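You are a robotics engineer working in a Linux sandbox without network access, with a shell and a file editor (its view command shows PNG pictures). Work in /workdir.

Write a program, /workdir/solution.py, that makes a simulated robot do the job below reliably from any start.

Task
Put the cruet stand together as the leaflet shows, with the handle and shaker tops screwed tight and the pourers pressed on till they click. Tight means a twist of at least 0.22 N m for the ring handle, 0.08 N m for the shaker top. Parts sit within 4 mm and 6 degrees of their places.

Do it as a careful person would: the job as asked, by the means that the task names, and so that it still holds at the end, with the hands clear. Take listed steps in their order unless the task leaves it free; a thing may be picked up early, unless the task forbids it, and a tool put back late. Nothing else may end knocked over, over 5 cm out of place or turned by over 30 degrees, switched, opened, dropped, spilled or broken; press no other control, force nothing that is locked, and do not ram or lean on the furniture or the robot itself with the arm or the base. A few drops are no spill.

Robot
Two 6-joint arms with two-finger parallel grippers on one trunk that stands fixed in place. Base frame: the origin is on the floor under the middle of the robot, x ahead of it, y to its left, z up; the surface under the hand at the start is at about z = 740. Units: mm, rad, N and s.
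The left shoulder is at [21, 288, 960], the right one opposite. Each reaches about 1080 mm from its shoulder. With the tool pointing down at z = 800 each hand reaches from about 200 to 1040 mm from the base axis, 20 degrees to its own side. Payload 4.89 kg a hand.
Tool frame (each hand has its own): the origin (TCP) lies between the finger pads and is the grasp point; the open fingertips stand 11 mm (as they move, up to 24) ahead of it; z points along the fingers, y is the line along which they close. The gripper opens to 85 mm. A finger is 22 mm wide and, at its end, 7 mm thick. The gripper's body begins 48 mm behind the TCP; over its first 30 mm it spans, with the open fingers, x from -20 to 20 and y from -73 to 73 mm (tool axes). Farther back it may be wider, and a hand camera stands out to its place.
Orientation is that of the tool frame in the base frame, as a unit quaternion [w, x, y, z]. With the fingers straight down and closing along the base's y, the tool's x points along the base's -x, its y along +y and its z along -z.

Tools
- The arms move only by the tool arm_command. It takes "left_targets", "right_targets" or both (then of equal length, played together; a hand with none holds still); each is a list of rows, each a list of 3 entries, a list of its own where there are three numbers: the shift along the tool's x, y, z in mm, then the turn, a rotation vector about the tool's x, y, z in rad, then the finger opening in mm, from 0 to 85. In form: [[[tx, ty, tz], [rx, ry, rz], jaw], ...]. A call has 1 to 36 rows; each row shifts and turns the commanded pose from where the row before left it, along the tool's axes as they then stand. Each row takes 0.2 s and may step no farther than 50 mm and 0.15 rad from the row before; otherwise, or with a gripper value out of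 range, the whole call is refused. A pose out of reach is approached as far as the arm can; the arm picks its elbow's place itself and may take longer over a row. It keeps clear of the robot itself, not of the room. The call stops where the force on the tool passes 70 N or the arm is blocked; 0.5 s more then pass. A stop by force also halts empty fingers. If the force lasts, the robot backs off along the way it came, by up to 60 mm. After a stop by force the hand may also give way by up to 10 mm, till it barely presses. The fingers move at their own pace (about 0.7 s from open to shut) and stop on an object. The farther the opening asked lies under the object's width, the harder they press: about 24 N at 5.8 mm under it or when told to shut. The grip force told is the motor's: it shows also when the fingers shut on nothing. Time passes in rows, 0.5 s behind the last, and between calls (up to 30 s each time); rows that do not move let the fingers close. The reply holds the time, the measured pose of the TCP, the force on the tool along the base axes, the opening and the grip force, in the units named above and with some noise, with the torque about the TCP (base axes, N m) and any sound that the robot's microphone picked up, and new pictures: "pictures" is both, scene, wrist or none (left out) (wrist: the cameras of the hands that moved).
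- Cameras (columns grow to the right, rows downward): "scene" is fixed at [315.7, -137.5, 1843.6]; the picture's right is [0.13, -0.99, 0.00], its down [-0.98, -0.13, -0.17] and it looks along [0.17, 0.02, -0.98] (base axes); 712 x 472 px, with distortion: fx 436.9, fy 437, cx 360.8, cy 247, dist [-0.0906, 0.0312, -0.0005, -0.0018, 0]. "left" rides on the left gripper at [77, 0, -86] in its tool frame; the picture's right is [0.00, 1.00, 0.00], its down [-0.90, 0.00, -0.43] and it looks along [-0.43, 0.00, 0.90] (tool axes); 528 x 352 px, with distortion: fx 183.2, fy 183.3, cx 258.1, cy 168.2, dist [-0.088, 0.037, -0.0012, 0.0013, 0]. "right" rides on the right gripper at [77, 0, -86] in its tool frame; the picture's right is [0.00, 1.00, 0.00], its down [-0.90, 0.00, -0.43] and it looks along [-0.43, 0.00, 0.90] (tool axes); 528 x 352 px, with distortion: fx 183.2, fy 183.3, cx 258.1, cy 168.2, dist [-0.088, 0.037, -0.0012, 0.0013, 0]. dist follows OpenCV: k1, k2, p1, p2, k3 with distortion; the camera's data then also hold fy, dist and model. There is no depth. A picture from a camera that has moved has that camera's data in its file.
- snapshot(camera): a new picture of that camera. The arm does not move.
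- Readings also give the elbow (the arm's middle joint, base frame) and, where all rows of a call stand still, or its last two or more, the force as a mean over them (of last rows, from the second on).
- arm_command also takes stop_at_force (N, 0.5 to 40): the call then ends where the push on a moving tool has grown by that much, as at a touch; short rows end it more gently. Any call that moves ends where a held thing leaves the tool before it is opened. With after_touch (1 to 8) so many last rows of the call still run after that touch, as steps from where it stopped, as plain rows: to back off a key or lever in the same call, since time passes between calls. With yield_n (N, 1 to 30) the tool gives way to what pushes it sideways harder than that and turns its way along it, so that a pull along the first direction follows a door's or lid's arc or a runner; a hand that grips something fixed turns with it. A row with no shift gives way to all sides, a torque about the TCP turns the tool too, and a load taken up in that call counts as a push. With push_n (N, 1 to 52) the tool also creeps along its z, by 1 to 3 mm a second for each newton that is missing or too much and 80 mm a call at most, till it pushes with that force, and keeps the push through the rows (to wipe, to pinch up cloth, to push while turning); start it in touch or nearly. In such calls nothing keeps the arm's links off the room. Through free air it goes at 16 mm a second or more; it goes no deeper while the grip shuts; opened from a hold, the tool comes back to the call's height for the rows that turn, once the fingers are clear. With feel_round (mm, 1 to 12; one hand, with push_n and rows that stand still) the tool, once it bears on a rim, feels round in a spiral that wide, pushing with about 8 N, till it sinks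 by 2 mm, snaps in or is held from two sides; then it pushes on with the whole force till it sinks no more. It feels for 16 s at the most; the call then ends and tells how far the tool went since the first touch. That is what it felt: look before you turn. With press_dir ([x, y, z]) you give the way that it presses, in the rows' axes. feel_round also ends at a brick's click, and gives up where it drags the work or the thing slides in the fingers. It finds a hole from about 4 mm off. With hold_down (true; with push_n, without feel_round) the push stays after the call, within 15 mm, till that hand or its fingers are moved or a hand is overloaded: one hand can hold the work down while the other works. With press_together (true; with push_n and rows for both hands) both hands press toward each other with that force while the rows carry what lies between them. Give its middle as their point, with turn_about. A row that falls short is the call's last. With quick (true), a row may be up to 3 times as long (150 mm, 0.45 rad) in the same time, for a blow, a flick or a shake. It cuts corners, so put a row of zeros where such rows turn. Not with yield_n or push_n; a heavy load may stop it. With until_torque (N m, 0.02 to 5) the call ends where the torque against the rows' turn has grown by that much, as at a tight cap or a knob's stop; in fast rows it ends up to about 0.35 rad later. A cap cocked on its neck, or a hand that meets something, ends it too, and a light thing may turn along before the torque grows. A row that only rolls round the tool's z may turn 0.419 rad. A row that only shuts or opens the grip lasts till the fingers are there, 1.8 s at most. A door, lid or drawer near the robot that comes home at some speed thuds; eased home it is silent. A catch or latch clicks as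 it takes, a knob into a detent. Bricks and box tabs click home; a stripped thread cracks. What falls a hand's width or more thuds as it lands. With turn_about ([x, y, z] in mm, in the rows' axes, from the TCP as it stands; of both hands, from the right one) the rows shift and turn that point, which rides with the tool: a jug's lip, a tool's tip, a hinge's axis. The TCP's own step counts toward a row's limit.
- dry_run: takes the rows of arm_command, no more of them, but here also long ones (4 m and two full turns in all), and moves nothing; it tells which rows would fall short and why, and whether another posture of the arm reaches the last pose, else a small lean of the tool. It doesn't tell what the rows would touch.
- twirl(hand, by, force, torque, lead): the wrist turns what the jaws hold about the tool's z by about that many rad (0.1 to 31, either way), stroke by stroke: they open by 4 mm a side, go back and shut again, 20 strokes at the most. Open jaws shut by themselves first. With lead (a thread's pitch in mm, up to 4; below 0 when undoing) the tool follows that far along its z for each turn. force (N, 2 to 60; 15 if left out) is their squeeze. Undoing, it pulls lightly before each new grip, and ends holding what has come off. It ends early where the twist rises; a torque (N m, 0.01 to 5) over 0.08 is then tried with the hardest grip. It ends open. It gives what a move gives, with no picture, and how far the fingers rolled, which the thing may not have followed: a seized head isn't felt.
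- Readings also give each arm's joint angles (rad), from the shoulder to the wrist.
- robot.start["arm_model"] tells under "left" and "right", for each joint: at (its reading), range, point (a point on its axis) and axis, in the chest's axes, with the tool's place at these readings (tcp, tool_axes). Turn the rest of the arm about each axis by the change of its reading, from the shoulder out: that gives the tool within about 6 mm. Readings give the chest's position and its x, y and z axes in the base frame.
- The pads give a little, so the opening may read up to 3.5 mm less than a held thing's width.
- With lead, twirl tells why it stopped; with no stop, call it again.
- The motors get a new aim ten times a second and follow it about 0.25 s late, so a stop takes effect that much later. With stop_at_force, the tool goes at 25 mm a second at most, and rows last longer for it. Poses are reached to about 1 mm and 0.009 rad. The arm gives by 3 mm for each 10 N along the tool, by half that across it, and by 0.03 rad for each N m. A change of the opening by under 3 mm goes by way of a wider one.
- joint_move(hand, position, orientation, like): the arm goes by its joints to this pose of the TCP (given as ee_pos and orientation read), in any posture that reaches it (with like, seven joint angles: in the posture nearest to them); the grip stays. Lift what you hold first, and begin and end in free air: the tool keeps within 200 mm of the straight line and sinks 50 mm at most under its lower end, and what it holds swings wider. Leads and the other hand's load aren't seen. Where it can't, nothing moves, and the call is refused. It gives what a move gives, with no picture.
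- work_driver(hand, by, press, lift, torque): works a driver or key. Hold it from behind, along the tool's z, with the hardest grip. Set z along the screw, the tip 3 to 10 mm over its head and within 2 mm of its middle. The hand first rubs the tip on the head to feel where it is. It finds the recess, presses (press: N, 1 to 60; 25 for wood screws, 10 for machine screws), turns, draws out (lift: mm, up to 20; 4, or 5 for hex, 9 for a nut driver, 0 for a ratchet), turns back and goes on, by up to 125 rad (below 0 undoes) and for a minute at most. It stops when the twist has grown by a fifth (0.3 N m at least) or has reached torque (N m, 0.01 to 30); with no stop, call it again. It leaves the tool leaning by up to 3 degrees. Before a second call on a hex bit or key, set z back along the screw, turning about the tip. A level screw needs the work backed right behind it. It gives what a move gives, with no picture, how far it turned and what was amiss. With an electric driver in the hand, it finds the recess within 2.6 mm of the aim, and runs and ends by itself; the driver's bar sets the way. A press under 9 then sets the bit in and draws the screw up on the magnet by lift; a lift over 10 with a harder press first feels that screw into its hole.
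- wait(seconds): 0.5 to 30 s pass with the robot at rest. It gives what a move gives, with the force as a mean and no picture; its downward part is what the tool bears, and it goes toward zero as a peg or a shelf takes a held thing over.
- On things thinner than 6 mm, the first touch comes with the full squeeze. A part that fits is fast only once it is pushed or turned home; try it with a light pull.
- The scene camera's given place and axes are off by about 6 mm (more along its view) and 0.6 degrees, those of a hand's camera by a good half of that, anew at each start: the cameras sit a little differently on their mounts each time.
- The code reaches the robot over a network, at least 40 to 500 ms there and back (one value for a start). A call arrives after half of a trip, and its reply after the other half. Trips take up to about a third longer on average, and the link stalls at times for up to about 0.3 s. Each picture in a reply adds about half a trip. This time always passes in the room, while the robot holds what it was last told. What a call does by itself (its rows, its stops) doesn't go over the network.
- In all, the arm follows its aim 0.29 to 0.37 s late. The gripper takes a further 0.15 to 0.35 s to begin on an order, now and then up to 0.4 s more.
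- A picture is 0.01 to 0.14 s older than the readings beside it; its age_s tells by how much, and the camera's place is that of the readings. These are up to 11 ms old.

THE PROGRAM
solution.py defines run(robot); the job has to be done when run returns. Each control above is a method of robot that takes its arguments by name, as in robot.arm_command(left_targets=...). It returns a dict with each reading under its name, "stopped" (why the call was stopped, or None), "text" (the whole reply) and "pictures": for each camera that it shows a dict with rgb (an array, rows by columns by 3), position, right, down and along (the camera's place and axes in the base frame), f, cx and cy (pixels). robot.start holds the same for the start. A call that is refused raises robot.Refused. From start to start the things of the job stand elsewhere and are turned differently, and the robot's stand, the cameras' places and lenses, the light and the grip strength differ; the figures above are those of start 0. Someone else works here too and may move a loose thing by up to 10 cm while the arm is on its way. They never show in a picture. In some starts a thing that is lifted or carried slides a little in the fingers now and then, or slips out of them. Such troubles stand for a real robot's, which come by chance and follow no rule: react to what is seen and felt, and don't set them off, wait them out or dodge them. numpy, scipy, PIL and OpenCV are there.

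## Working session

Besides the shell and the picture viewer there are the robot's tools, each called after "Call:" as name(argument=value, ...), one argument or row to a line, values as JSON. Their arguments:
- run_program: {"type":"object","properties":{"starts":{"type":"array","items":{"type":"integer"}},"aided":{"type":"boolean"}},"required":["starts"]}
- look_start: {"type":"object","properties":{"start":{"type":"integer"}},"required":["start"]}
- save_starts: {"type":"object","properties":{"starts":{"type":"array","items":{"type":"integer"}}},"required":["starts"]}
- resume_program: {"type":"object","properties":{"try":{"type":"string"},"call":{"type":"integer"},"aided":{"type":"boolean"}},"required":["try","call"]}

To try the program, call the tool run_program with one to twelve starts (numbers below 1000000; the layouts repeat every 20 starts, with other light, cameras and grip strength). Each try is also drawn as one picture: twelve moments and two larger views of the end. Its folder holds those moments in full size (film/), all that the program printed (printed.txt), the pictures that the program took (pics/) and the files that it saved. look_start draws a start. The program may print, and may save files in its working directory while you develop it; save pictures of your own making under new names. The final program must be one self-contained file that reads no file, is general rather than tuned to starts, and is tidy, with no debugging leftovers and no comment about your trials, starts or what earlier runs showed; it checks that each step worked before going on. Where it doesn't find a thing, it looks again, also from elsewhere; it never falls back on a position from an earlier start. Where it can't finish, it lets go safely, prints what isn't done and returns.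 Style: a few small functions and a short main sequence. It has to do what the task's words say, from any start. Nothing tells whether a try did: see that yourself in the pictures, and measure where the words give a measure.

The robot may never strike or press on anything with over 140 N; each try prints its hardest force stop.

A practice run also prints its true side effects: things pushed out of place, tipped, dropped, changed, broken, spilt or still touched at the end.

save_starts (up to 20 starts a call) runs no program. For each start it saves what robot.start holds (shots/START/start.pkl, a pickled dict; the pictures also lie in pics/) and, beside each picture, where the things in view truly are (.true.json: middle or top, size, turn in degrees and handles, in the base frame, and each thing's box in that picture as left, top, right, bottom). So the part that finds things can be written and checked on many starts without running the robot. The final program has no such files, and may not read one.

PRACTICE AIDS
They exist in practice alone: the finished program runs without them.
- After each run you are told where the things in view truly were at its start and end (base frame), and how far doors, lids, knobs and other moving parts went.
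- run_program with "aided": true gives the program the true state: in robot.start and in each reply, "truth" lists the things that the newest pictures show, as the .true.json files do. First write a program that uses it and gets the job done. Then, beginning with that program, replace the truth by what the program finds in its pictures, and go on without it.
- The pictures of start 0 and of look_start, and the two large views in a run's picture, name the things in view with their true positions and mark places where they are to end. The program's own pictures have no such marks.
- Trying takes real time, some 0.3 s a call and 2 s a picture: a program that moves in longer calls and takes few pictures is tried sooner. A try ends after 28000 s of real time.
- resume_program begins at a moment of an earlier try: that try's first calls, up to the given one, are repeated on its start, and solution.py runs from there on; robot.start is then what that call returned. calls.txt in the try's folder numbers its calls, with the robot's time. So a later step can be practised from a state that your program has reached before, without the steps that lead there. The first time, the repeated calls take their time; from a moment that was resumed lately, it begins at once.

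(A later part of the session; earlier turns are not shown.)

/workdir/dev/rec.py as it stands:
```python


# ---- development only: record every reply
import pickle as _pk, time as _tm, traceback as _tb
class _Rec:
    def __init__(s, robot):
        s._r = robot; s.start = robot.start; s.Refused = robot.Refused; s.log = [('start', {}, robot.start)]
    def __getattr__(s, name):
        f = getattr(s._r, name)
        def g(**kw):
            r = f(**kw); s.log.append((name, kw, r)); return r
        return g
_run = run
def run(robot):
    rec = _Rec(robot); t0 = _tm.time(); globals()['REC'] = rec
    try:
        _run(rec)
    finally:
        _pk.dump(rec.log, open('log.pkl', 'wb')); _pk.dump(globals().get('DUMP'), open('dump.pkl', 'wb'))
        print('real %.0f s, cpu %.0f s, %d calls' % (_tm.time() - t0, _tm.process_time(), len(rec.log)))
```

Call:
run_program(
  starts=[305,306,307,308,311,312,316,319,314,303,313,302],
  aided=true,
)

```text
start 305: the program ran to its end; ended at 2041 s after 656 calls; force stops 0; side effects: none; picture: runs/026_start305/film.png
truly, at the start (base frame, mm): marble cruet base middle [572.0, 107.0, 816.0], turned 14.0 degrees; ring gallery middle [591.0, 467.0, 754.0], turned -167.0 degrees; wooden stem middle [766.0, 270.0, 791.0], turned -90.0 degrees; cork coaster middle [601.0, 323.0, 753.0], turned 167.0 degrees; green oil cruet middle [723.0, -302.0, 791.0], turned 81.0 degrees; cork coaster middle [424.0, 326.0, 744.0], turned 22.0 degrees; red vinegar cruet middle [604.0, -335.0, 791.0], turned -25.0 degrees; white salt shaker middle [767.0, -3.0, 784.0], turned 162.0 degrees; black pepper shaker middle [449.0, -204.0, 775.0], turned -86.0 degrees; yellow mustard pot middle [951.0, -248.0, 767.0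], turned -169.0 degrees; blue pot liner middle [650.0, -18.0, 781.0], turned 35.0 degrees; yellow pot lid middle [774.0, 171.0, 754.0], turned -126.0 degrees; ring handle middle [677.0, 356.0, 777.0], turned -148.0 degrees; green pourer middle [804.0, -154.0, 769.0], turned -91.0 degrees; red pourer middle [709.0, -46.0, 769.0], turned 167.0 degrees; shaker top middle [401.0, -284.0, 747.0], turned 83.0 degrees
truly, at the end (base frame, mm): marble cruet base middle [571.0, 107.0, 816.0], turned 14.0 degrees; ring gallery middle [572.0, 106.0, 793.0], turned 14.0 degrees; wooden stem middle [565.0, 132.0, 840.0], turned -106.0 degrees; cork coaster middle [515.0, 119.0, 764.0], turned -134.0 degrees; green oil cruet middle [515.0, 117.0, 820.0], turned 126.0 degrees; cork coaster middle [616.0, 145.0, 764.0], turned -9.0 degrees; red vinegar cruet middle [616.0, 144.0, 820.0], turned 124.0 degrees; white salt shaker middle [514.0, 66.0, 795.0], turned 91.0 degrees; black pepper shaker middle [642.0, 97.0, 795.0], turned 179.0 degrees; yellow mustard pot middle [578.0, 77.0, 787.0], turned -100.0 degrees; blue pot liner middle [579.0, 77.0, 797.0], turned 108.0 degrees; yellow pot lid middle [579.0, 78.0, 835.0], turned 174.0 degrees; ring handle middle [565.0, 131.0, 911.0], turned -69.0 degrees; green pourer middle [515.0, 117.0, 881.0], turned -76.0 degrees; red pourer middle [616.0, 145.0, 881.0], turned 167.0 degrees; shaker top middle [514.0, 66.0, 830.0], turned -17.0 degrees
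[656] real 3232 s, cpu 361 s, 657 calls

start 306: the program ran to its end; ended at 1814 s after 582 calls; force stops 0; side effects: none; picture: runs/026_start306/film.png
truly, at the start (base frame, mm): marble cruet base middle [738.0, 90.0, 816.0], turned -178.0 degrees; ring gallery middle [751.0, 386.0, 754.0], turned -88.0 degrees; wooden stem middle [824.0, 211.0, 791.0], turned -93.0 degrees; cork coaster middle [550.0, 24.0, 744.0], turned 177.0 degrees; green oil cruet middle [963.0, -218.0, 791.0], turned 146.0 degrees; cork coaster middle [557.0, 125.0, 744.0], turned 163.0 degrees; red vinegar cruet middle [453.0, -213.0, 791.0], turned -165.0 degrees; white salt shaker middle [727.0, -137.0, 784.0], turned 54.0 degrees; black pepper shaker middle [667.0, -277.0, 784.0], turned -102.0 degrees; yellow mustard pot middle [801.0, -162.0, 776.0], turned -23.0 degrees; blue pot liner middle [459.0, -47.0, 772.0], turned -76.0 degrees; yellow pot lid middle [681.0, -31.0, 754.0], turned 106.0 degrees; ring handle middle [462.0, 148.0, 768.0], turned 121.0 degrees; green pourer middle [742.0, -34.0, 760.0], turned -113.0 degrees; red pourer middle [642.0, -172.0, 769.0], turned 77.0 degrees; shaker top middle [476.0, -303.0, 747.0], turned -149.0 degrees
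truly, at the end (base frame, mm): marble cruet base middle [738.0, 90.0, 816.0], turned -178.0 degrees; ring gallery middle [738.0, 92.0, 793.0], turned -178.0 degrees; wooden stem middle [740.0, 65.0, 840.0], turned -104.0 degrees; cork coaster middle [792.0, 67.0, 764.0], turned 178.0 degrees; green oil cruet middle [792.0, 67.0, 820.0], turned -122.0 degrees; cork coaster middle [688.0, 64.0, 764.0], turned 135.0 degrees; red vinegar cruet middle [687.0, 63.0, 820.0], turned 138.0 degrees; white salt shaker middle [804.0, 119.0, 795.0], turned 115.0 degrees; black pepper shaker middle [672.0, 114.0, 795.0], turned -46.0 degrees; yellow mustard pot middle [737.0, 120.0, 787.0], turned -82.0 degrees; yellow pot lid middle [738.0, 119.0, 835.0], turned 64.0 degrees; ring handle middle [739.0, 66.0, 911.0], turned -70.0 degrees; green pourer middle [792.0, 67.0, 881.0], turned -140.0 degrees; red pourer middle [687.0, 63.0, 881.0], turned 79.0 degrees; shaker top middle [672.0, 114.0, 830.0], turned 112.0 degrees; shaker top middle [804.0, 119.0, 830.0], turned 96.0 degrees
[582] real 2990 s, cpu 360 s, 583 calls

start 307: the program ran to its end; ended at 1710 s after 626 calls; force stops 0; side effects: none; picture: runs/026_start307/film.png
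truly, at the start (base frame, mm): marble cruet base middle [568.0, 91.0, 816.0], turned -88.0 degrees; ring gallery middle [672.0, 493.0, 753.0], turned 150.0 degrees; wooden stem middle [727.0, 285.0, 791.0], turned -89.0 degrees; cork coaster middle [424.0, 119.0, 744.0], turned 65.0 degrees; green oil cruet middle [723.0, -149.0, 800.0], turned 159.0 degrees; cork coaster middle [533.0, 266.0, 753.0], turned -146.0 degrees; red vinegar cruet middle [561.0, -72.0, 800.0], turned -56.0 degrees; white salt shaker middle [399.0, -116.0, 775.0], turned -152.0 degrees; black pepper shaker middle [593.0, -350.0, 775.0], turned 33.0 degrees; yellow mustard pot middle [643.0, -74.0, 776.0], turned 46.0 degrees; blue pot liner middle [701.0, -350.0, 772.0], turned 39.0 degrees; yellow pot lid middle [637.0, -150.0, 763.0], turned 169.0 degrees; ring handle middle [423.0, 247.0, 768.0], turned 51.0 degrees; green pourer middle [428.0, -180.0, 760.0], turned 124.0 degrees; red pourer middle [482.0, -241.0, 769.0], turned 103.0 degrees; shaker top middle [833.0, -162.0, 747.0], turned 151.0 degrees
truly, at the end (base frame, mm): marble cruet base middle [569.0, 91.0, 816.0], turned -88.0 degrees; ring gallery middle [567.0, 91.0, 793.0], turned -88.0 degrees; wooden stem middle [593.0, 91.0, 840.0], turned -102.0 degrees; cork coaster middle [594.0, 39.0, 764.0], turned 38.0 degrees; green oil cruet middle [591.0, 143.0, 820.0], turned 41.0 degrees; cork coaster middle [592.0, 143.0, 764.0], turned -173.0 degrees; red vinegar cruet middle [594.0, 41.0, 820.0], turned -116.0 degrees; white salt shaker middle [540.0, 156.0, 795.0], turned -37.0 degrees; black pepper shaker middle [546.0, 25.0, 795.0], turned 111.0 degrees; yellow mustard pot middle [539.0, 89.0, 787.0], turned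 76.0 degrees; blue pot liner middle [539.0, 89.0, 797.0], turned 42.0 degrees; yellow pot lid middle [539.0, 90.0, 835.0], turned -55.0 degrees; ring handle middle [593.0, 91.0, 911.0], turned 106.0 degrees; green pourer middle [591.0, 143.0, 881.0], turned -159.0 degrees; red pourer middle [594.0, 41.0, 881.0], turned 164.0 degrees; shaker top middle [540.0, 156.0, 830.0], turned 117.0 degrees
[107] Trouble: the left hand was stopped: stopped in row 14 (left hand): the held thing left the tool; the commanded pose is now the measured one.
[387] The salt top has slid in the fingers.
[626] real 2855 s, cpu 333 s, 627 calls

start 308: the program ran to its end; ended at 2046 s after 724 calls; force stops 0; side effects: none; picture: runs/026_start308/film.png
truly, at the start (base frame, mm): marble cruet base middle [638.0, 9.0, 816.0], turned -90.0 degrees; ring gallery middle [652.0, 365.0, 754.0], turned -76.0 degrees; wooden stem middle [772.0, 194.0, 791.0], turned -84.0 degrees; cork coaster middle [468.0, 24.0, 744.0], turned 70.0 degrees; green oil cruet middle [600.0, -256.0, 800.0], turned 156.0 degrees; cork coaster middle [629.0, 211.0, 753.0], turned -178.0 degrees; red vinegar cruet middle [802.0, -346.0, 800.0], turned -123.0 degrees; white salt shaker middle [461.0, -98.0, 775.0], turned 27.0 degrees; black pepper shaker middle [726.0, -182.0, 784.0], turned -137.0 degrees; yellow mustard pot middle [753.0, -14.0, 767.0], turned 103.0 degrees; blue pot liner middle [701.0, -315.0, 781.0], turned -94.0 degrees; yellow pot lid middle [398.0, -291.0, 754.0], turned -9.0 degrees; ring handle middle [799.0, -110.0, 768.0], turned 168.0 degrees; green pourer middle [541.0, 24.0, 760.0], turned 62.0 degrees; red pourer middle [791.0, -424.0, 760.0], turned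 86.0 degrees; shaker top middle [514.0, -353.0, 752.0], turned 175.0 degrees
truly, at the end (base frame, mm): marble cruet base middle [638.0, 9.0, 816.0], turned -90.0 degrees; ring gallery middle [636.0, 10.0, 793.0], turned -91.0 degrees; wooden stem middle [663.0, 8.0, 840.0], turned -70.0 degrees; cork coaster middle [663.0, -44.0, 764.0], turned 40.0 degrees; green oil cruet middle [663.0, 61.0, 820.0], turned 110.0 degrees; cork coaster middle [663.0, 61.0, 764.0], turned 134.0 degrees; red vinegar cruet middle [662.0, -44.0, 820.0], turned -79.0 degrees; white salt shaker middle [611.0, 77.0, 795.0], turned 26.0 degrees; black pepper shaker middle [611.0, -55.0, 795.0], turned -48.0 degrees; yellow mustard pot middle [608.0, 10.0, 787.0], turned -171.0 degrees; blue pot liner middle [608.0, 10.0, 797.0], turned -79.0 degrees; yellow pot lid middle [608.0, 9.0, 835.0], turned 82.0 degrees; ring handle middle [663.0, 9.0, 911.0], turned -174.0 degrees; green pourer middle [663.0, 61.0, 881.0], turned 17.0 degrees; red pourer middle [662.0, -44.0, 881.0], turned 151.0 degrees; shaker top middle [611.0, -55.0, 830.0], turned 124.0 degrees
[57] The left coaster is not where it was seen; looking for it.
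[170] Trouble: the fingers met something on their way to the ring handle.
[269] Trouble: the right hand was stopped: stopped in row 7 (right hand): the held thing left the tool; the commanded pose is now the measured one.
[505] Standing the pepper top on a free spot.
[689] Trouble: the right hand was stopped: stopped in row 12 (right hand): the held thing left the tool; the commanded pose is now the measured one.
[724] real 3301 s, cpu 399 s, 725 calls

start 311: the program ran to its end; ended at 1693 s after 612 calls; force stops 0; side effects: none; picture: runs/026_start311/film.png
truly, at the start (base frame, mm): marble cruet base middle [596.0, 143.0, 816.0], turned -93.0 degrees; ring gallery middle [560.0, 515.0, 754.0], turned 25.0 degrees; wooden stem middle [729.0, 324.0, 791.0], turned -88.0 degrees; cork coaster middle [585.0, 304.0, 753.0], turned -103.0 degrees; green oil cruet middle [811.0, -217.0, 791.0], turned 59.0 degrees; cork coaster middle [733.0, 214.0, 744.0], turned -39.0 degrees; red vinegar cruet middle [440.0, -264.0, 791.0], turned -41.0 degrees; white salt shaker middle [710.0, -105.0, 784.0], turned 75.0 degrees; black pepper shaker middle [419.0, -128.0, 775.0], turned 123.0 degrees; yellow mustard pot middle [642.0, -5.0, 776.0], turned -166.0 degrees; blue pot liner middle [624.0, -75.0, 781.0], turned -138.0 degrees; yellow pot lid middle [673.0, -266.0, 754.0], turned -85.0 degrees; ring handle middle [434.0, 239.0, 768.0], turned 37.0 degrees; green pourer middle [401.0, -22.0, 760.0], turned 142.0 degrees; red pourer middle [509.0, -29.0, 769.0], turned -96.0 degrees; shaker top middle [705.0, -182.0, 756.0], turned -28.0 degrees
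truly, at the end (base frame, mm): marble cruet base middle [596.0, 143.0, 816.0], turned -93.0 degrees; ring gallery middle [594.0, 143.0, 793.0], turned -93.0 degrees; wooden stem middle [621.0, 141.0, 840.0], turned -106.0 degrees; cork coaster middle [623.0, 194.0, 764.0], turned -107.0 degrees; green oil cruet middle [623.0, 193.0, 820.0], turned 57.0 degrees; cork coaster middle [617.0, 90.0, 764.0], turned -102.0 degrees; red vinegar cruet middle [617.0, 90.0, 820.0], turned 46.0 degrees; white salt shaker middle [573.0, 211.0, 795.0], turned -164.0 degrees; black pepper shaker middle [565.0, 78.0, 795.0], turned 166.0 degrees; yellow mustard pot middle [566.0, 144.0, 787.0], turned -168.0 degrees; blue pot liner middle [565.0, 143.0, 797.0], turned -141.0 degrees; yellow pot lid middle [566.0, 144.0, 835.0], turned -42.0 degrees; ring handle middle [620.0, 141.0, 911.0], turned 110.0 degrees; green pourer middle [623.0, 193.0, 881.0], turned -102.0 degrees; red pourer middle [617.0, 90.0, 881.0], turned -173.0 degrees; shaker top middle [565.0, 78.0, 830.0], turned -61.0 degrees
[612] real 2850 s, cpu 341 s, 613 calls

start 312: the program ran to its end; ended at 1654 s after 579 calls; force stops 0; side effects: none; picture: runs/026_start312/film.png
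truly, at the start (base frame, mm): marble cruet base middle [636.0, 50.0, 816.0], turned -90.0 degrees; ring gallery middle [651.0, 478.0, 752.0], turned 145.0 degrees; wooden stem middle [781.0, 253.0, 791.0], turned -90.0 degrees; cork coaster middle [651.0, 291.0, 753.0], turned 83.0 degrees; green oil cruet middle [802.0, 86.0, 791.0], turned -9.0 degrees; cork coaster middle [555.0, 290.0, 753.0], turned 87.0 degrees; red vinegar cruet middle [642.0, -94.0, 800.0], turned 90.0 degrees; white salt shaker middle [780.0, -27.0, 775.0], turned -36.0 degrees; black pepper shaker middle [561.0, -133.0, 784.0], turned 176.0 degrees; yellow mustard pot middle [893.0, -221.0, 767.0], turned -145.0 degrees; blue pot liner middle [460.0, -89.0, 772.0], turned 31.0 degrees; yellow pot lid middle [464.0, -10.0, 754.0], turned -177.0 degrees; ring handle middle [483.0, 53.0, 768.0], turned -20.0 degrees; green pourer middle [693.0, -199.0, 769.0], turned 82.0 degrees; red pourer middle [741.0, -214.0, 769.0], turned -62.0 degrees; shaker top middle [406.0, -293.0, 747.0], turned -126.0 degrees
truly, at the end (base frame, mm): marble cruet base middle [636.0, 50.0, 816.0], turned -90.0 degrees; ring gallery middle [634.0, 49.0, 793.0], turned -90.0 degrees; wooden stem middle [661.0, 49.0, 840.0], turned -105.0 degrees; cork coaster middle [661.0, 102.0, 764.0], turned 38.0 degrees; green oil cruet middle [661.0, 101.0, 820.0], turned 6.0 degrees; cork coaster middle [660.0, -3.0, 764.0], turned 27.0 degrees; red vinegar cruet middle [661.0, -3.0, 820.0], turned 75.0 degrees; white salt shaker middle [609.0, 116.0, 795.0], turned 44.0 degrees; black pepper shaker middle [609.0, -17.0, 795.0], turned -148.0 degrees; yellow mustard pot middle [605.0, 50.0, 787.0], turned -129.0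 degrees; blue pot liner middle [604.0, 49.0, 797.0], turned 16.0 degrees; yellow pot lid middle [604.0, 49.0, 835.0], turned -162.0 degrees; ring handle middle [661.0, 50.0, 911.0], turned 104.0 degrees; green pourer middle [662.0, 101.0, 881.0], turned 172.0 degrees; red pourer middle [661.0, -3.0, 881.0], turned 12.0 degrees; shaker top middle [609.0, -17.0, 830.0], turned -153.0 degrees
[579] real 2750 s, cpu 325 s, 580 calls

start 316: the program ran to its end; ended at 1694 s after 616 calls; force stops 0; side effects: none; picture: runs/026_start316/film.png
truly, at the start (base frame, mm): marble cruet base middle [617.0, 146.0, 816.0], turned -91.0 degrees; ring gallery middle [558.0, 572.0, 752.0], turned -134.0 degrees; wooden stem middle [732.0, 399.0, 791.0], turned -75.0 degrees; cork coaster middle [484.0, 164.0, 744.0], turned 133.0 degrees; green oil cruet middle [680.0, -116.0, 800.0], turned -130.0 degrees; cork coaster middle [558.0, 365.0, 753.0], turned 149.0 degrees; red vinegar cruet middle [764.0, -2.0, 800.0], turned 29.0 degrees; white salt shaker middle [430.0, -44.0, 775.0], turned -175.0 degrees; black pepper shaker middle [486.0, -101.0, 775.0], turned -73.0 degrees; yellow mustard pot middle [732.0, 98.0, 767.0], turned 43.0 degrees; blue pot liner middle [762.0, 210.0, 772.0], turned -86.0 degrees; yellow pot lid middle [557.0, -106.0, 763.0], turned 81.0 degrees; ring handle middle [479.0, 253.0, 768.0], turned 119.0 degrees; green pourer middle [976.0, -103.0, 760.0], turned -100.0 degrees; red pourer middle [490.0, 65.0, 760.0], turned -171.0 degrees; shaker top middle [865.0, -286.0, 747.0], turned 105.0 degrees
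truly, at the end (base frame, mm): marble cruet base middle [617.0, 146.0, 816.0], turned -91.0 degrees; ring gallery middle [615.0, 146.0, 793.0], turned -90.0 degrees; wooden stem middle [641.0, 146.0, 840.0], turned -105.0 degrees; cork coaster middle [641.0, 94.0, 764.0], turned 117.0 degrees; green oil cruet middle [643.0, 198.0, 820.0], turned -101.0 degrees; cork coaster middle [642.0, 198.0, 764.0], turned 88.0 degrees; red vinegar cruet middle [642.0, 94.0, 820.0], turned 134.0 degrees; white salt shaker middle [591.0, 212.0, 795.0], turned 0.0 degrees; black pepper shaker middle [590.0, 81.0, 795.0], turned -138.0 degrees; yellow mustard pot middle [588.0, 146.0, 787.0], turned 73.0 degrees; blue pot liner middle [588.0, 145.0, 797.0], turned -116.0 degrees; yellow pot lid middle [588.0, 146.0, 835.0], turned -39.0 degrees; ring handle middle [641.0, 146.0, 911.0], turned -67.0 degrees; green pourer middle [643.0, 198.0, 881.0], turned -161.0 degrees; red pourer middle [642.0, 94.0, 881.0], turned 128.0 degrees; shaker top middle [591.0, 212.0, 830.0], turned 6.0 degrees
[421] Standing the pepper top on a free spot.
[616] real 2967 s, cpu 333 s, 617 calls

start 319: the program ran to its end; ended at 1765 s after 574 calls; force stops 0; side effects: none; picture: runs/026_start319/film.png
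truly, at the start (base frame, mm): marble cruet base middle [649.0, 147.0, 816.0], turned -30.0 degrees; ring gallery middle [680.0, 529.0, 754.0], turned 133.0 degrees; wooden stem middle [732.0, 349.0, 791.0], turned -88.0 degrees; cork coaster middle [430.0, 241.0, 744.0], turned -47.0 degrees; green oil cruet middle [363.0, -102.0, 791.0], turned -174.0 degrees; cork coaster middle [551.0, 368.0, 753.0], turned -3.0 degrees; red vinegar cruet middle [525.0, -189.0, 800.0], turned 15.0 degrees; white salt shaker middle [628.0, -282.0, 775.0], turned 83.0 degrees; black pepper shaker middle [713.0, -282.0, 775.0], turned -55.0 degrees; yellow mustard pot middle [814.0, -231.0, 767.0], turned -135.0 degrees; blue pot liner middle [657.0, -49.0, 781.0], turned 16.0 degrees; yellow pot lid middle [483.0, -127.0, 763.0], turned 180.0 degrees; ring handle middle [348.0, 227.0, 768.0], turned 168.0 degrees; green pourer middle [847.0, -103.0, 760.0], turned 172.0 degrees; red pourer middle [417.0, 136.0, 760.0], turned 101.0 degrees; shaker top middle [437.0, -229.0, 747.0], turned -76.0 degrees
truly, at the end (base frame, mm): marble cruet base middle [649.0, 147.0, 816.0], turned -30.0 degrees; ring gallery middle [648.0, 146.0, 793.0], turned -30.0 degrees; wooden stem middle [661.0, 168.0, 840.0], turned -103.0 degrees; cork coaster middle [706.0, 142.0, 764.0], turned -16.0 degrees; green oil cruet middle [616.0, 193.0, 820.0], turned -99.0 degrees; cork coaster middle [616.0, 194.0, 764.0], turned -3.0 degrees; red vinegar cruet middle [707.0, 143.0, 820.0], turned -15.0 degrees; white salt shaker middle [578.0, 157.0, 795.0], turned 38.0 degrees; black pepper shaker middle [693.0, 92.0, 795.0], turned 69.0 degrees; yellow mustard pot middle [634.0, 120.0, 787.0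], turned -121.0 degrees; blue pot liner middle [634.0, 122.0, 797.0], turned 31.0 degrees; yellow pot lid middle [634.0, 122.0, 835.0], turned -90.0 degrees; ring handle middle [661.0, 168.0, 911.0], turned -124.0 degrees; green pourer middle [616.0, 193.0, 881.0], turned 142.0 degrees; red pourer middle [707.0, 143.0, 881.0], turned 87.0 degrees; shaker top middle [578.0, 157.0, 830.0], turned 174.0 degrees
[574] real 2891 s, cpu 329 s, 575 calls

start 314: the program ran to its end; ended at 1764 s after 583 calls; force stops 0; side effects: none; picture: runs/026_start314/film.png
truly, at the start (base frame, mm): marble cruet base middle [647.0, 191.0, 816.0], turned -92.0 degrees; ring gallery middle [588.0, 521.0, 754.0], turned 148.0 degrees; wooden stem middle [737.0, 377.0, 791.0], turned -88.0 degrees; cork coaster middle [481.0, 276.0, 744.0], turned -39.0 degrees; green oil cruet middle [450.0, -31.0, 791.0], turned 72.0 degrees; cork coaster middle [788.0, 468.0, 750.0], turned 131.0 degrees; red vinegar cruet middle [713.0, -236.0, 791.0], turned 139.0 degrees; white salt shaker middle [620.0, -114.0, 784.0], turned -23.0 degrees; black pepper shaker middle [762.0, 231.0, 775.0], turned 120.0 degrees; yellow mustard pot middle [781.0, -82.0, 776.0], turned 23.0 degrees; blue pot liner middle [926.0, -86.0, 772.0], turned 101.0 degrees; yellow pot lid middle [438.0, 64.0, 754.0], turned -174.0 degrees; ring handle middle [757.0, 320.0, 768.0], turned 39.0 degrees; green pourer middle [703.0, -194.0, 750.0], turned -149.0 degrees; red pourer middle [548.0, 151.0, 760.0], turned -163.0 degrees; shaker top middle [754.0, 123.0, 747.0], turned -2.0 degrees
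truly, at the end (base frame, mm): marble cruet base middle [647.0, 191.0, 816.0], turned -92.0 degrees; ring gallery middle [646.0, 191.0, 793.0], turned -92.0 degrees; wooden stem middle [671.0, 189.0, 840.0], turned -106.0 degrees; cork coaster middle [674.0, 242.0, 764.0], turned -56.0 degrees; green oil cruet middle [674.0, 243.0, 820.0], turned 56.0 degrees; cork coaster middle [670.0, 138.0, 764.0], turned 54.0 degrees; red vinegar cruet middle [670.0, 137.0, 820.0], turned 167.0 degrees; white salt shaker middle [624.0, 258.0, 795.0], turned 178.0 degrees; black pepper shaker middle [619.0, 127.0, 795.0], turned 21.0 degrees; yellow mustard pot middle [618.0, 191.0, 787.0], turned 36.0 degrees; blue pot liner middle [619.0, 190.0, 797.0], turned 113.0 degrees; yellow pot lid middle [619.0, 190.0, 835.0], turned -101.0 degrees; ring handle middle [672.0, 190.0, 911.0], turned 116.0 degrees; green pourer middle [674.0, 243.0, 881.0], turned 13.0 degrees; red pourer middle [670.0, 137.0, 881.0], turned -121.0 degrees; shaker top middle [624.0, 258.0, 830.0], turned -82.0 degrees
[67] Standing the right coaster on a free spot.
[513] Standing the green pourer on a free spot.
[583] real 2954 s, cpu 347 s, 584 calls

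start 303: the program ran to its end; ended at 1929 s after 682 calls; force stops 0; side effects: none; picture: runs/026_start303/film.png
truly, at the start (base frame, mm): marble cruet base middle [426.0, 184.0, 816.0], turned 165.0 degrees; ring gallery middle [562.0, 601.0, 752.0], turned -52.0 degrees; wooden stem middle [694.0, 390.0, 791.0], turned -88.0 degrees; cork coaster middle [576.0, 347.0, 752.0], turned -109.0 degrees; green oil cruet middle [687.0, 211.0, 791.0], turned -66.0 degrees; cork coaster middle [440.0, 388.0, 750.0], turned 82.0 degrees; red vinegar cruet middle [642.0, -162.0, 800.0], turned -90.0 degrees; white salt shaker middle [546.0, -162.0, 784.0], turned 101.0 degrees; black pepper shaker middle [589.0, -247.0, 775.0], turned -90.0 degrees; yellow mustard pot middle [739.0, -38.0, 776.0], turned -97.0 degrees; blue pot liner middle [671.0, 291.0, 772.0], turned -151.0 degrees; yellow pot lid middle [663.0, -65.0, 763.0], turned 58.0 degrees; ring handle middle [740.0, 285.0, 768.0], turned 155.0 degrees; green pourer middle [888.0, -40.0, 760.0], turned 11.0 degrees; red pourer middle [672.0, 85.0, 760.0], turned -116.0 degrees; shaker top middle [403.0, -58.0, 747.0], turned -137.0 degrees
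truly, at the end (base frame, mm): marble cruet base middle [427.0, 185.0, 816.0], turned 163.0 degrees; ring gallery middle [427.0, 186.0, 793.0], turned 163.0 degrees; wooden stem middle [419.0, 162.0, 840.0], turned -105.0 degrees; cork coaster middle [470.0, 146.0, 764.0], turned -61.0 degrees; green oil cruet middle [470.0, 146.0, 820.0], turned -37.0 degrees; cork coaster middle [370.0, 176.0, 764.0], turned -70.0 degrees; red vinegar cruet middle [370.0, 176.0, 820.0], turned -166.0 degrees; white salt shaker middle [497.0, 191.0, 795.0], turned 8.0 degrees; black pepper shaker middle [370.0, 229.0, 795.0], turned -22.0 degrees; yellow mustard pot middle [435.0, 213.0, 787.0], turned -140.0 degrees; yellow pot lid middle [435.0, 214.0, 835.0], turned 100.0 degrees; ring handle middle [420.0, 161.0, 911.0], turned -75.0 degrees; green pourer middle [470.0, 146.0, 881.0], turned 101.0 degrees; red pourer middle [370.0, 176.0, 881.0], turned -27.0 degrees; shaker top middle [497.0, 191.0, 830.0], turned 19.0 degrees; shaker top middle [370.0, 229.0, 830.0], turned 138.0 degrees
[41] Standing the left coaster on a free spot.
[88] Standing the right coaster on a free spot.
[94] Standing the right coaster on a free spot.
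[323] Trouble: the fingers closed to 0 mm on the lid.
[682] real 2989 s, cpu 351 s, 683 calls

start 313: the program ran to its end; ended at 2182 s after 724 calls; force stops 0; side effects: none; picture: runs/026_start313/film.png
truly, at the start (base frame, mm): marble cruet base middle [732.0, 121.0, 816.0], turned -9.0 degrees; ring gallery middle [682.0, 513.0, 754.0], turned 30.0 degrees; wooden stem middle [787.0, 349.0, 791.0], turned -74.0 degrees; cork coaster middle [687.0, 347.0, 753.0], turned 158.0 degrees; green oil cruet middle [670.0, -352.0, 791.0], turned 57.0 degrees; cork coaster middle [507.0, 142.0, 744.0], turned -16.0 degrees; red vinegar cruet middle [678.0, -10.0, 791.0], turned -149.0 degrees; white salt shaker middle [532.0, -294.0, 775.0], turned 116.0 degrees; black pepper shaker middle [873.0, -280.0, 775.0], turned -172.0 degrees; yellow mustard pot middle [804.0, -39.0, 776.0], turned 14.0 degrees; blue pot liner middle [462.0, -65.0, 772.0], turned 39.0 degrees; yellow pot lid middle [938.0, -162.0, 754.0], turned -133.0 degrees; ring handle middle [579.0, 67.0, 768.0], turned -13.0 degrees; green pourer middle [521.0, 3.0, 760.0], turned 36.0 degrees; red pourer middle [720.0, -86.0, 769.0], turned -15.0 degrees; shaker top middle [512.0, -226.0, 747.0], turned -15.0 degrees
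truly, at the end (base frame, mm): marble cruet base middle [732.0, 121.0, 816.0], turned -9.0 degrees; ring gallery middle [732.0, 119.0, 793.0], turned -8.0 degrees; wooden stem middle [735.0, 145.0, 840.0], turned -128.0 degrees; cork coaster middle [685.0, 153.0, 764.0], turned -165.0 degrees; green oil cruet middle [684.0, 153.0, 820.0], turned 93.0 degrees; cork coaster middle [788.0, 137.0, 764.0], turned -40.0 degrees; red vinegar cruet middle [787.0, 139.0, 820.0], turned 8.0 degrees; white salt shaker middle [662.0, 105.0, 795.0], turned 57.0 degrees; black pepper shaker middle [793.0, 85.0, 795.0], turned -97.0 degrees; yellow mustard pot middle [728.0, 91.0, 787.0], turned 81.0 degrees; blue pot liner middle [728.0, 92.0, 797.0], turned -45.0 degrees; yellow pot lid middle [728.0, 92.0, 835.0], turned -127.0 degrees; ring handle middle [736.0, 146.0, 911.0], turned 114.0 degrees; green pourer middle [684.0, 153.0, 881.0], turned 73.0 degrees; red pourer middle [787.0, 139.0, 881.0], turned 21.0 degrees; shaker top middle [662.0, 105.0, 830.0], turned -73.0 degrees
[75] The right coaster is not where it was seen; looking for it.
[455] Standing the pepper top on a free spot.
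[460] The pepper top is not where it was seen; looking for it.
[724] real 3375 s, cpu 424 s, 725 calls

start 302: the program ran to its end; ended at 1691 s after 566 calls; force stops 0; side effects: none; picture: runs/026_start302/film.png
truly, at the start (base frame, mm): marble cruet base middle [586.0, 50.0, 816.0], turned -90.0 degrees; ring gallery middle [576.0, 423.0, 753.0], turned -141.0 degrees; wooden stem middle [722.0, 214.0, 791.0], turned -91.0 degrees; cork coaster middle [420.0, 54.0, 744.0], turned 128.0 degrees; green oil cruet middle [539.0, -303.0, 800.0], turned 3.0 degrees; cork coaster middle [636.0, 228.0, 753.0], turned -102.0 degrees; red vinegar cruet middle [644.0, -234.0, 800.0], turned -180.0 degrees; white salt shaker middle [723.0, -65.0, 778.0], turned 156.0 degrees; black pepper shaker middle [387.0, -127.0, 775.0], turned -85.0 degrees; yellow mustard pot middle [374.0, -37.0, 767.0], turned -155.0 degrees; blue pot liner middle [712.0, -23.0, 772.0], turned -175.0 degrees; yellow pot lid middle [737.0, 70.0, 754.0], turned -29.0 degrees; ring handle middle [403.0, 214.0, 768.0], turned 37.0 degrees; green pourer middle [428.0, -266.0, 760.0], turned -133.0 degrees; red pourer middle [561.0, -162.0, 769.0], turned 95.0 degrees; shaker top middle [888.0, -278.0, 747.0], turned -34.0 degrees
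truly, at the end (base frame, mm): marble cruet base middle [586.0, 50.0, 816.0], turned -90.0 degrees; ring gallery middle [584.0, 50.0, 793.0], turned -90.0 degrees; wooden stem middle [611.0, 50.0, 840.0], turned -106.0 degrees; cork coaster middle [611.0, -2.0, 764.0], turned 129.0 degrees; green oil cruet middle [611.0, 102.0, 820.0], turned -163.0 degrees; cork coaster middle [610.0, 103.0, 764.0], turned -147.0 degrees; red vinegar cruet middle [611.0, -2.0, 820.0], turned 135.0 degrees; white salt shaker middle [558.0, 116.0, 795.0], turned 158.0 degrees; black pepper shaker middle [561.0, -16.0, 795.0], turned -140.0 degrees; yellow mustard pot middle [556.0, 50.0, 787.0], turned -126.0 degrees; blue pot liner middle [556.0, 50.0, 797.0], turned 156.0 degrees; yellow pot lid middle [556.0, 50.0, 835.0], turned -29.0 degrees; ring handle middle [611.0, 50.0, 911.0], turned 106.0 degrees; green pourer middle [611.0, 102.0, 881.0], turned -58.0 degrees; red pourer middle [611.0, -2.0, 881.0], turned 170.0 degrees; shaker top middle [558.0, 116.0, 830.0], turned -160.0 degrees
[226] Standing the salt shaker on a free spot.
[566] real 2909 s, cpu 317 s, 567 calls
```

```bash
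cd /workdir; ls; ls runs | tail -20; wc -l src/*.py; cat tmp/mc2.txt | tail -30; cat mk.sh; cat tmp/tr.sh
```

```text
__pycache__
dev
mk.sh
pics
runs
shots
solution.py
src
start0
tmp
024_start114
024_start115
024_start117
024_start118
025_start200
025_start205
025_start207
025_start214
026_start302
026_start303
026_start305
026_start306
026_start307
026_start308
026_start311
026_start312
026_start313
026_start314
026_start316
026_start319
   93 src/10_head.py
  242 src/20_shapes.py
   57 src/25_arm.py
  163 src/30_views.py
  111 src/40_calib.py
  147 src/45_find.py
  186 src/50_plan.py
  117 src/60_hand.py
  338 src/70_room.py
  398 src/80_job.py
 1852 total
023_start16 228 liner [730. 347.] stand board 1.0
023_start19 137 ring handle [389. 198.] lay red pourer 31.0
024_start117 678 green pourer [374. -66.] stand board 152.0
024_start103 505 lid [703. -69.] stand red cruet 74.0
024_start115 315 salt shaker [ 827. -178.] lay board 31.0
024_start109 466 pepper top [ 805. -250.] lay leaflet 23.0
024_start104 316 pepper shaker [ 423. -254.] stand board 75.0
024_start118 128 stem [818. 346.] stand base 0.0
024_start101 363 salt shaker [776. -75.] lay leaflet -2.0
023_start6 255 lid [681. -33.] stand green pourer 23.0
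023_start11 555 red pourer [524. -14.] stand base 37.0
023_start19 137 ring handle [384. 210.] lay red pourer 44.0
024_start113 361 liner [481. -53.] stand green pourer 19.0
024_start117 407 pepper shaker [564. -34.] stand base 0.0
024_start110 459 pepper shaker [854. -24.] lay red cruet 0.0
024_start115 503 green cruet [ 539. -220.] stand green pourer 90.0
024_start118 128 stem [935. 373.] NONE leaflet 1.0
023_start6 562 red pourer [ 661. -161.] stand board 0.0
023_start8 508 green pourer [547.  19.] stand base 5.0
023_start16 268 salt shaker [485. -40.] stand pepper top 0.0
023_start19 286 salt shaker [ 567. -274.] stand board 24.0
024_start113 738 red pourer [733.  33.] lay base 11.0
024_start117 651 red cruet [476. -68.] stand green pourer 4.0
024_start103 461 pot [753.  22.] stand leaflet 14.0
024_start110 598 pepper top [ 944. -168.] lay board 21.0
024_start102 511 pepper top [ 724. -291.] lay red cruet 58.0
024_start100 121 stem [745. 149.] stand leaflet 70.0
024_start104 542 red cruet [535.  56.] stand base 0.0
024_start118 572 red cruet [849. -86.] stand leaflet 66.0
024_start101 271 pot [621. -87.] stand salt shaker 0.0
#!/bin/bash
# mk.sh file...: solution.py from the sources plus dev files
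cat src/*.py "$@" dev/rec.py > solution.py; python3 -m py_compile solution.py
#!/bin/bash
# tr.sh RUN FROM TO
awk -v a=$2 -v b=$3 '{n=substr($1,2)+0; if(n>=a&&n<=b) print}' runs/$1/debug.txt | grep -v "is in place\|rolls\|\] -- " | sed 's/ [0-9]*s\]/]/; s/, /,/g; s/\.0\([],]\)/\1/g' | cut -c1-${4:-170}
```

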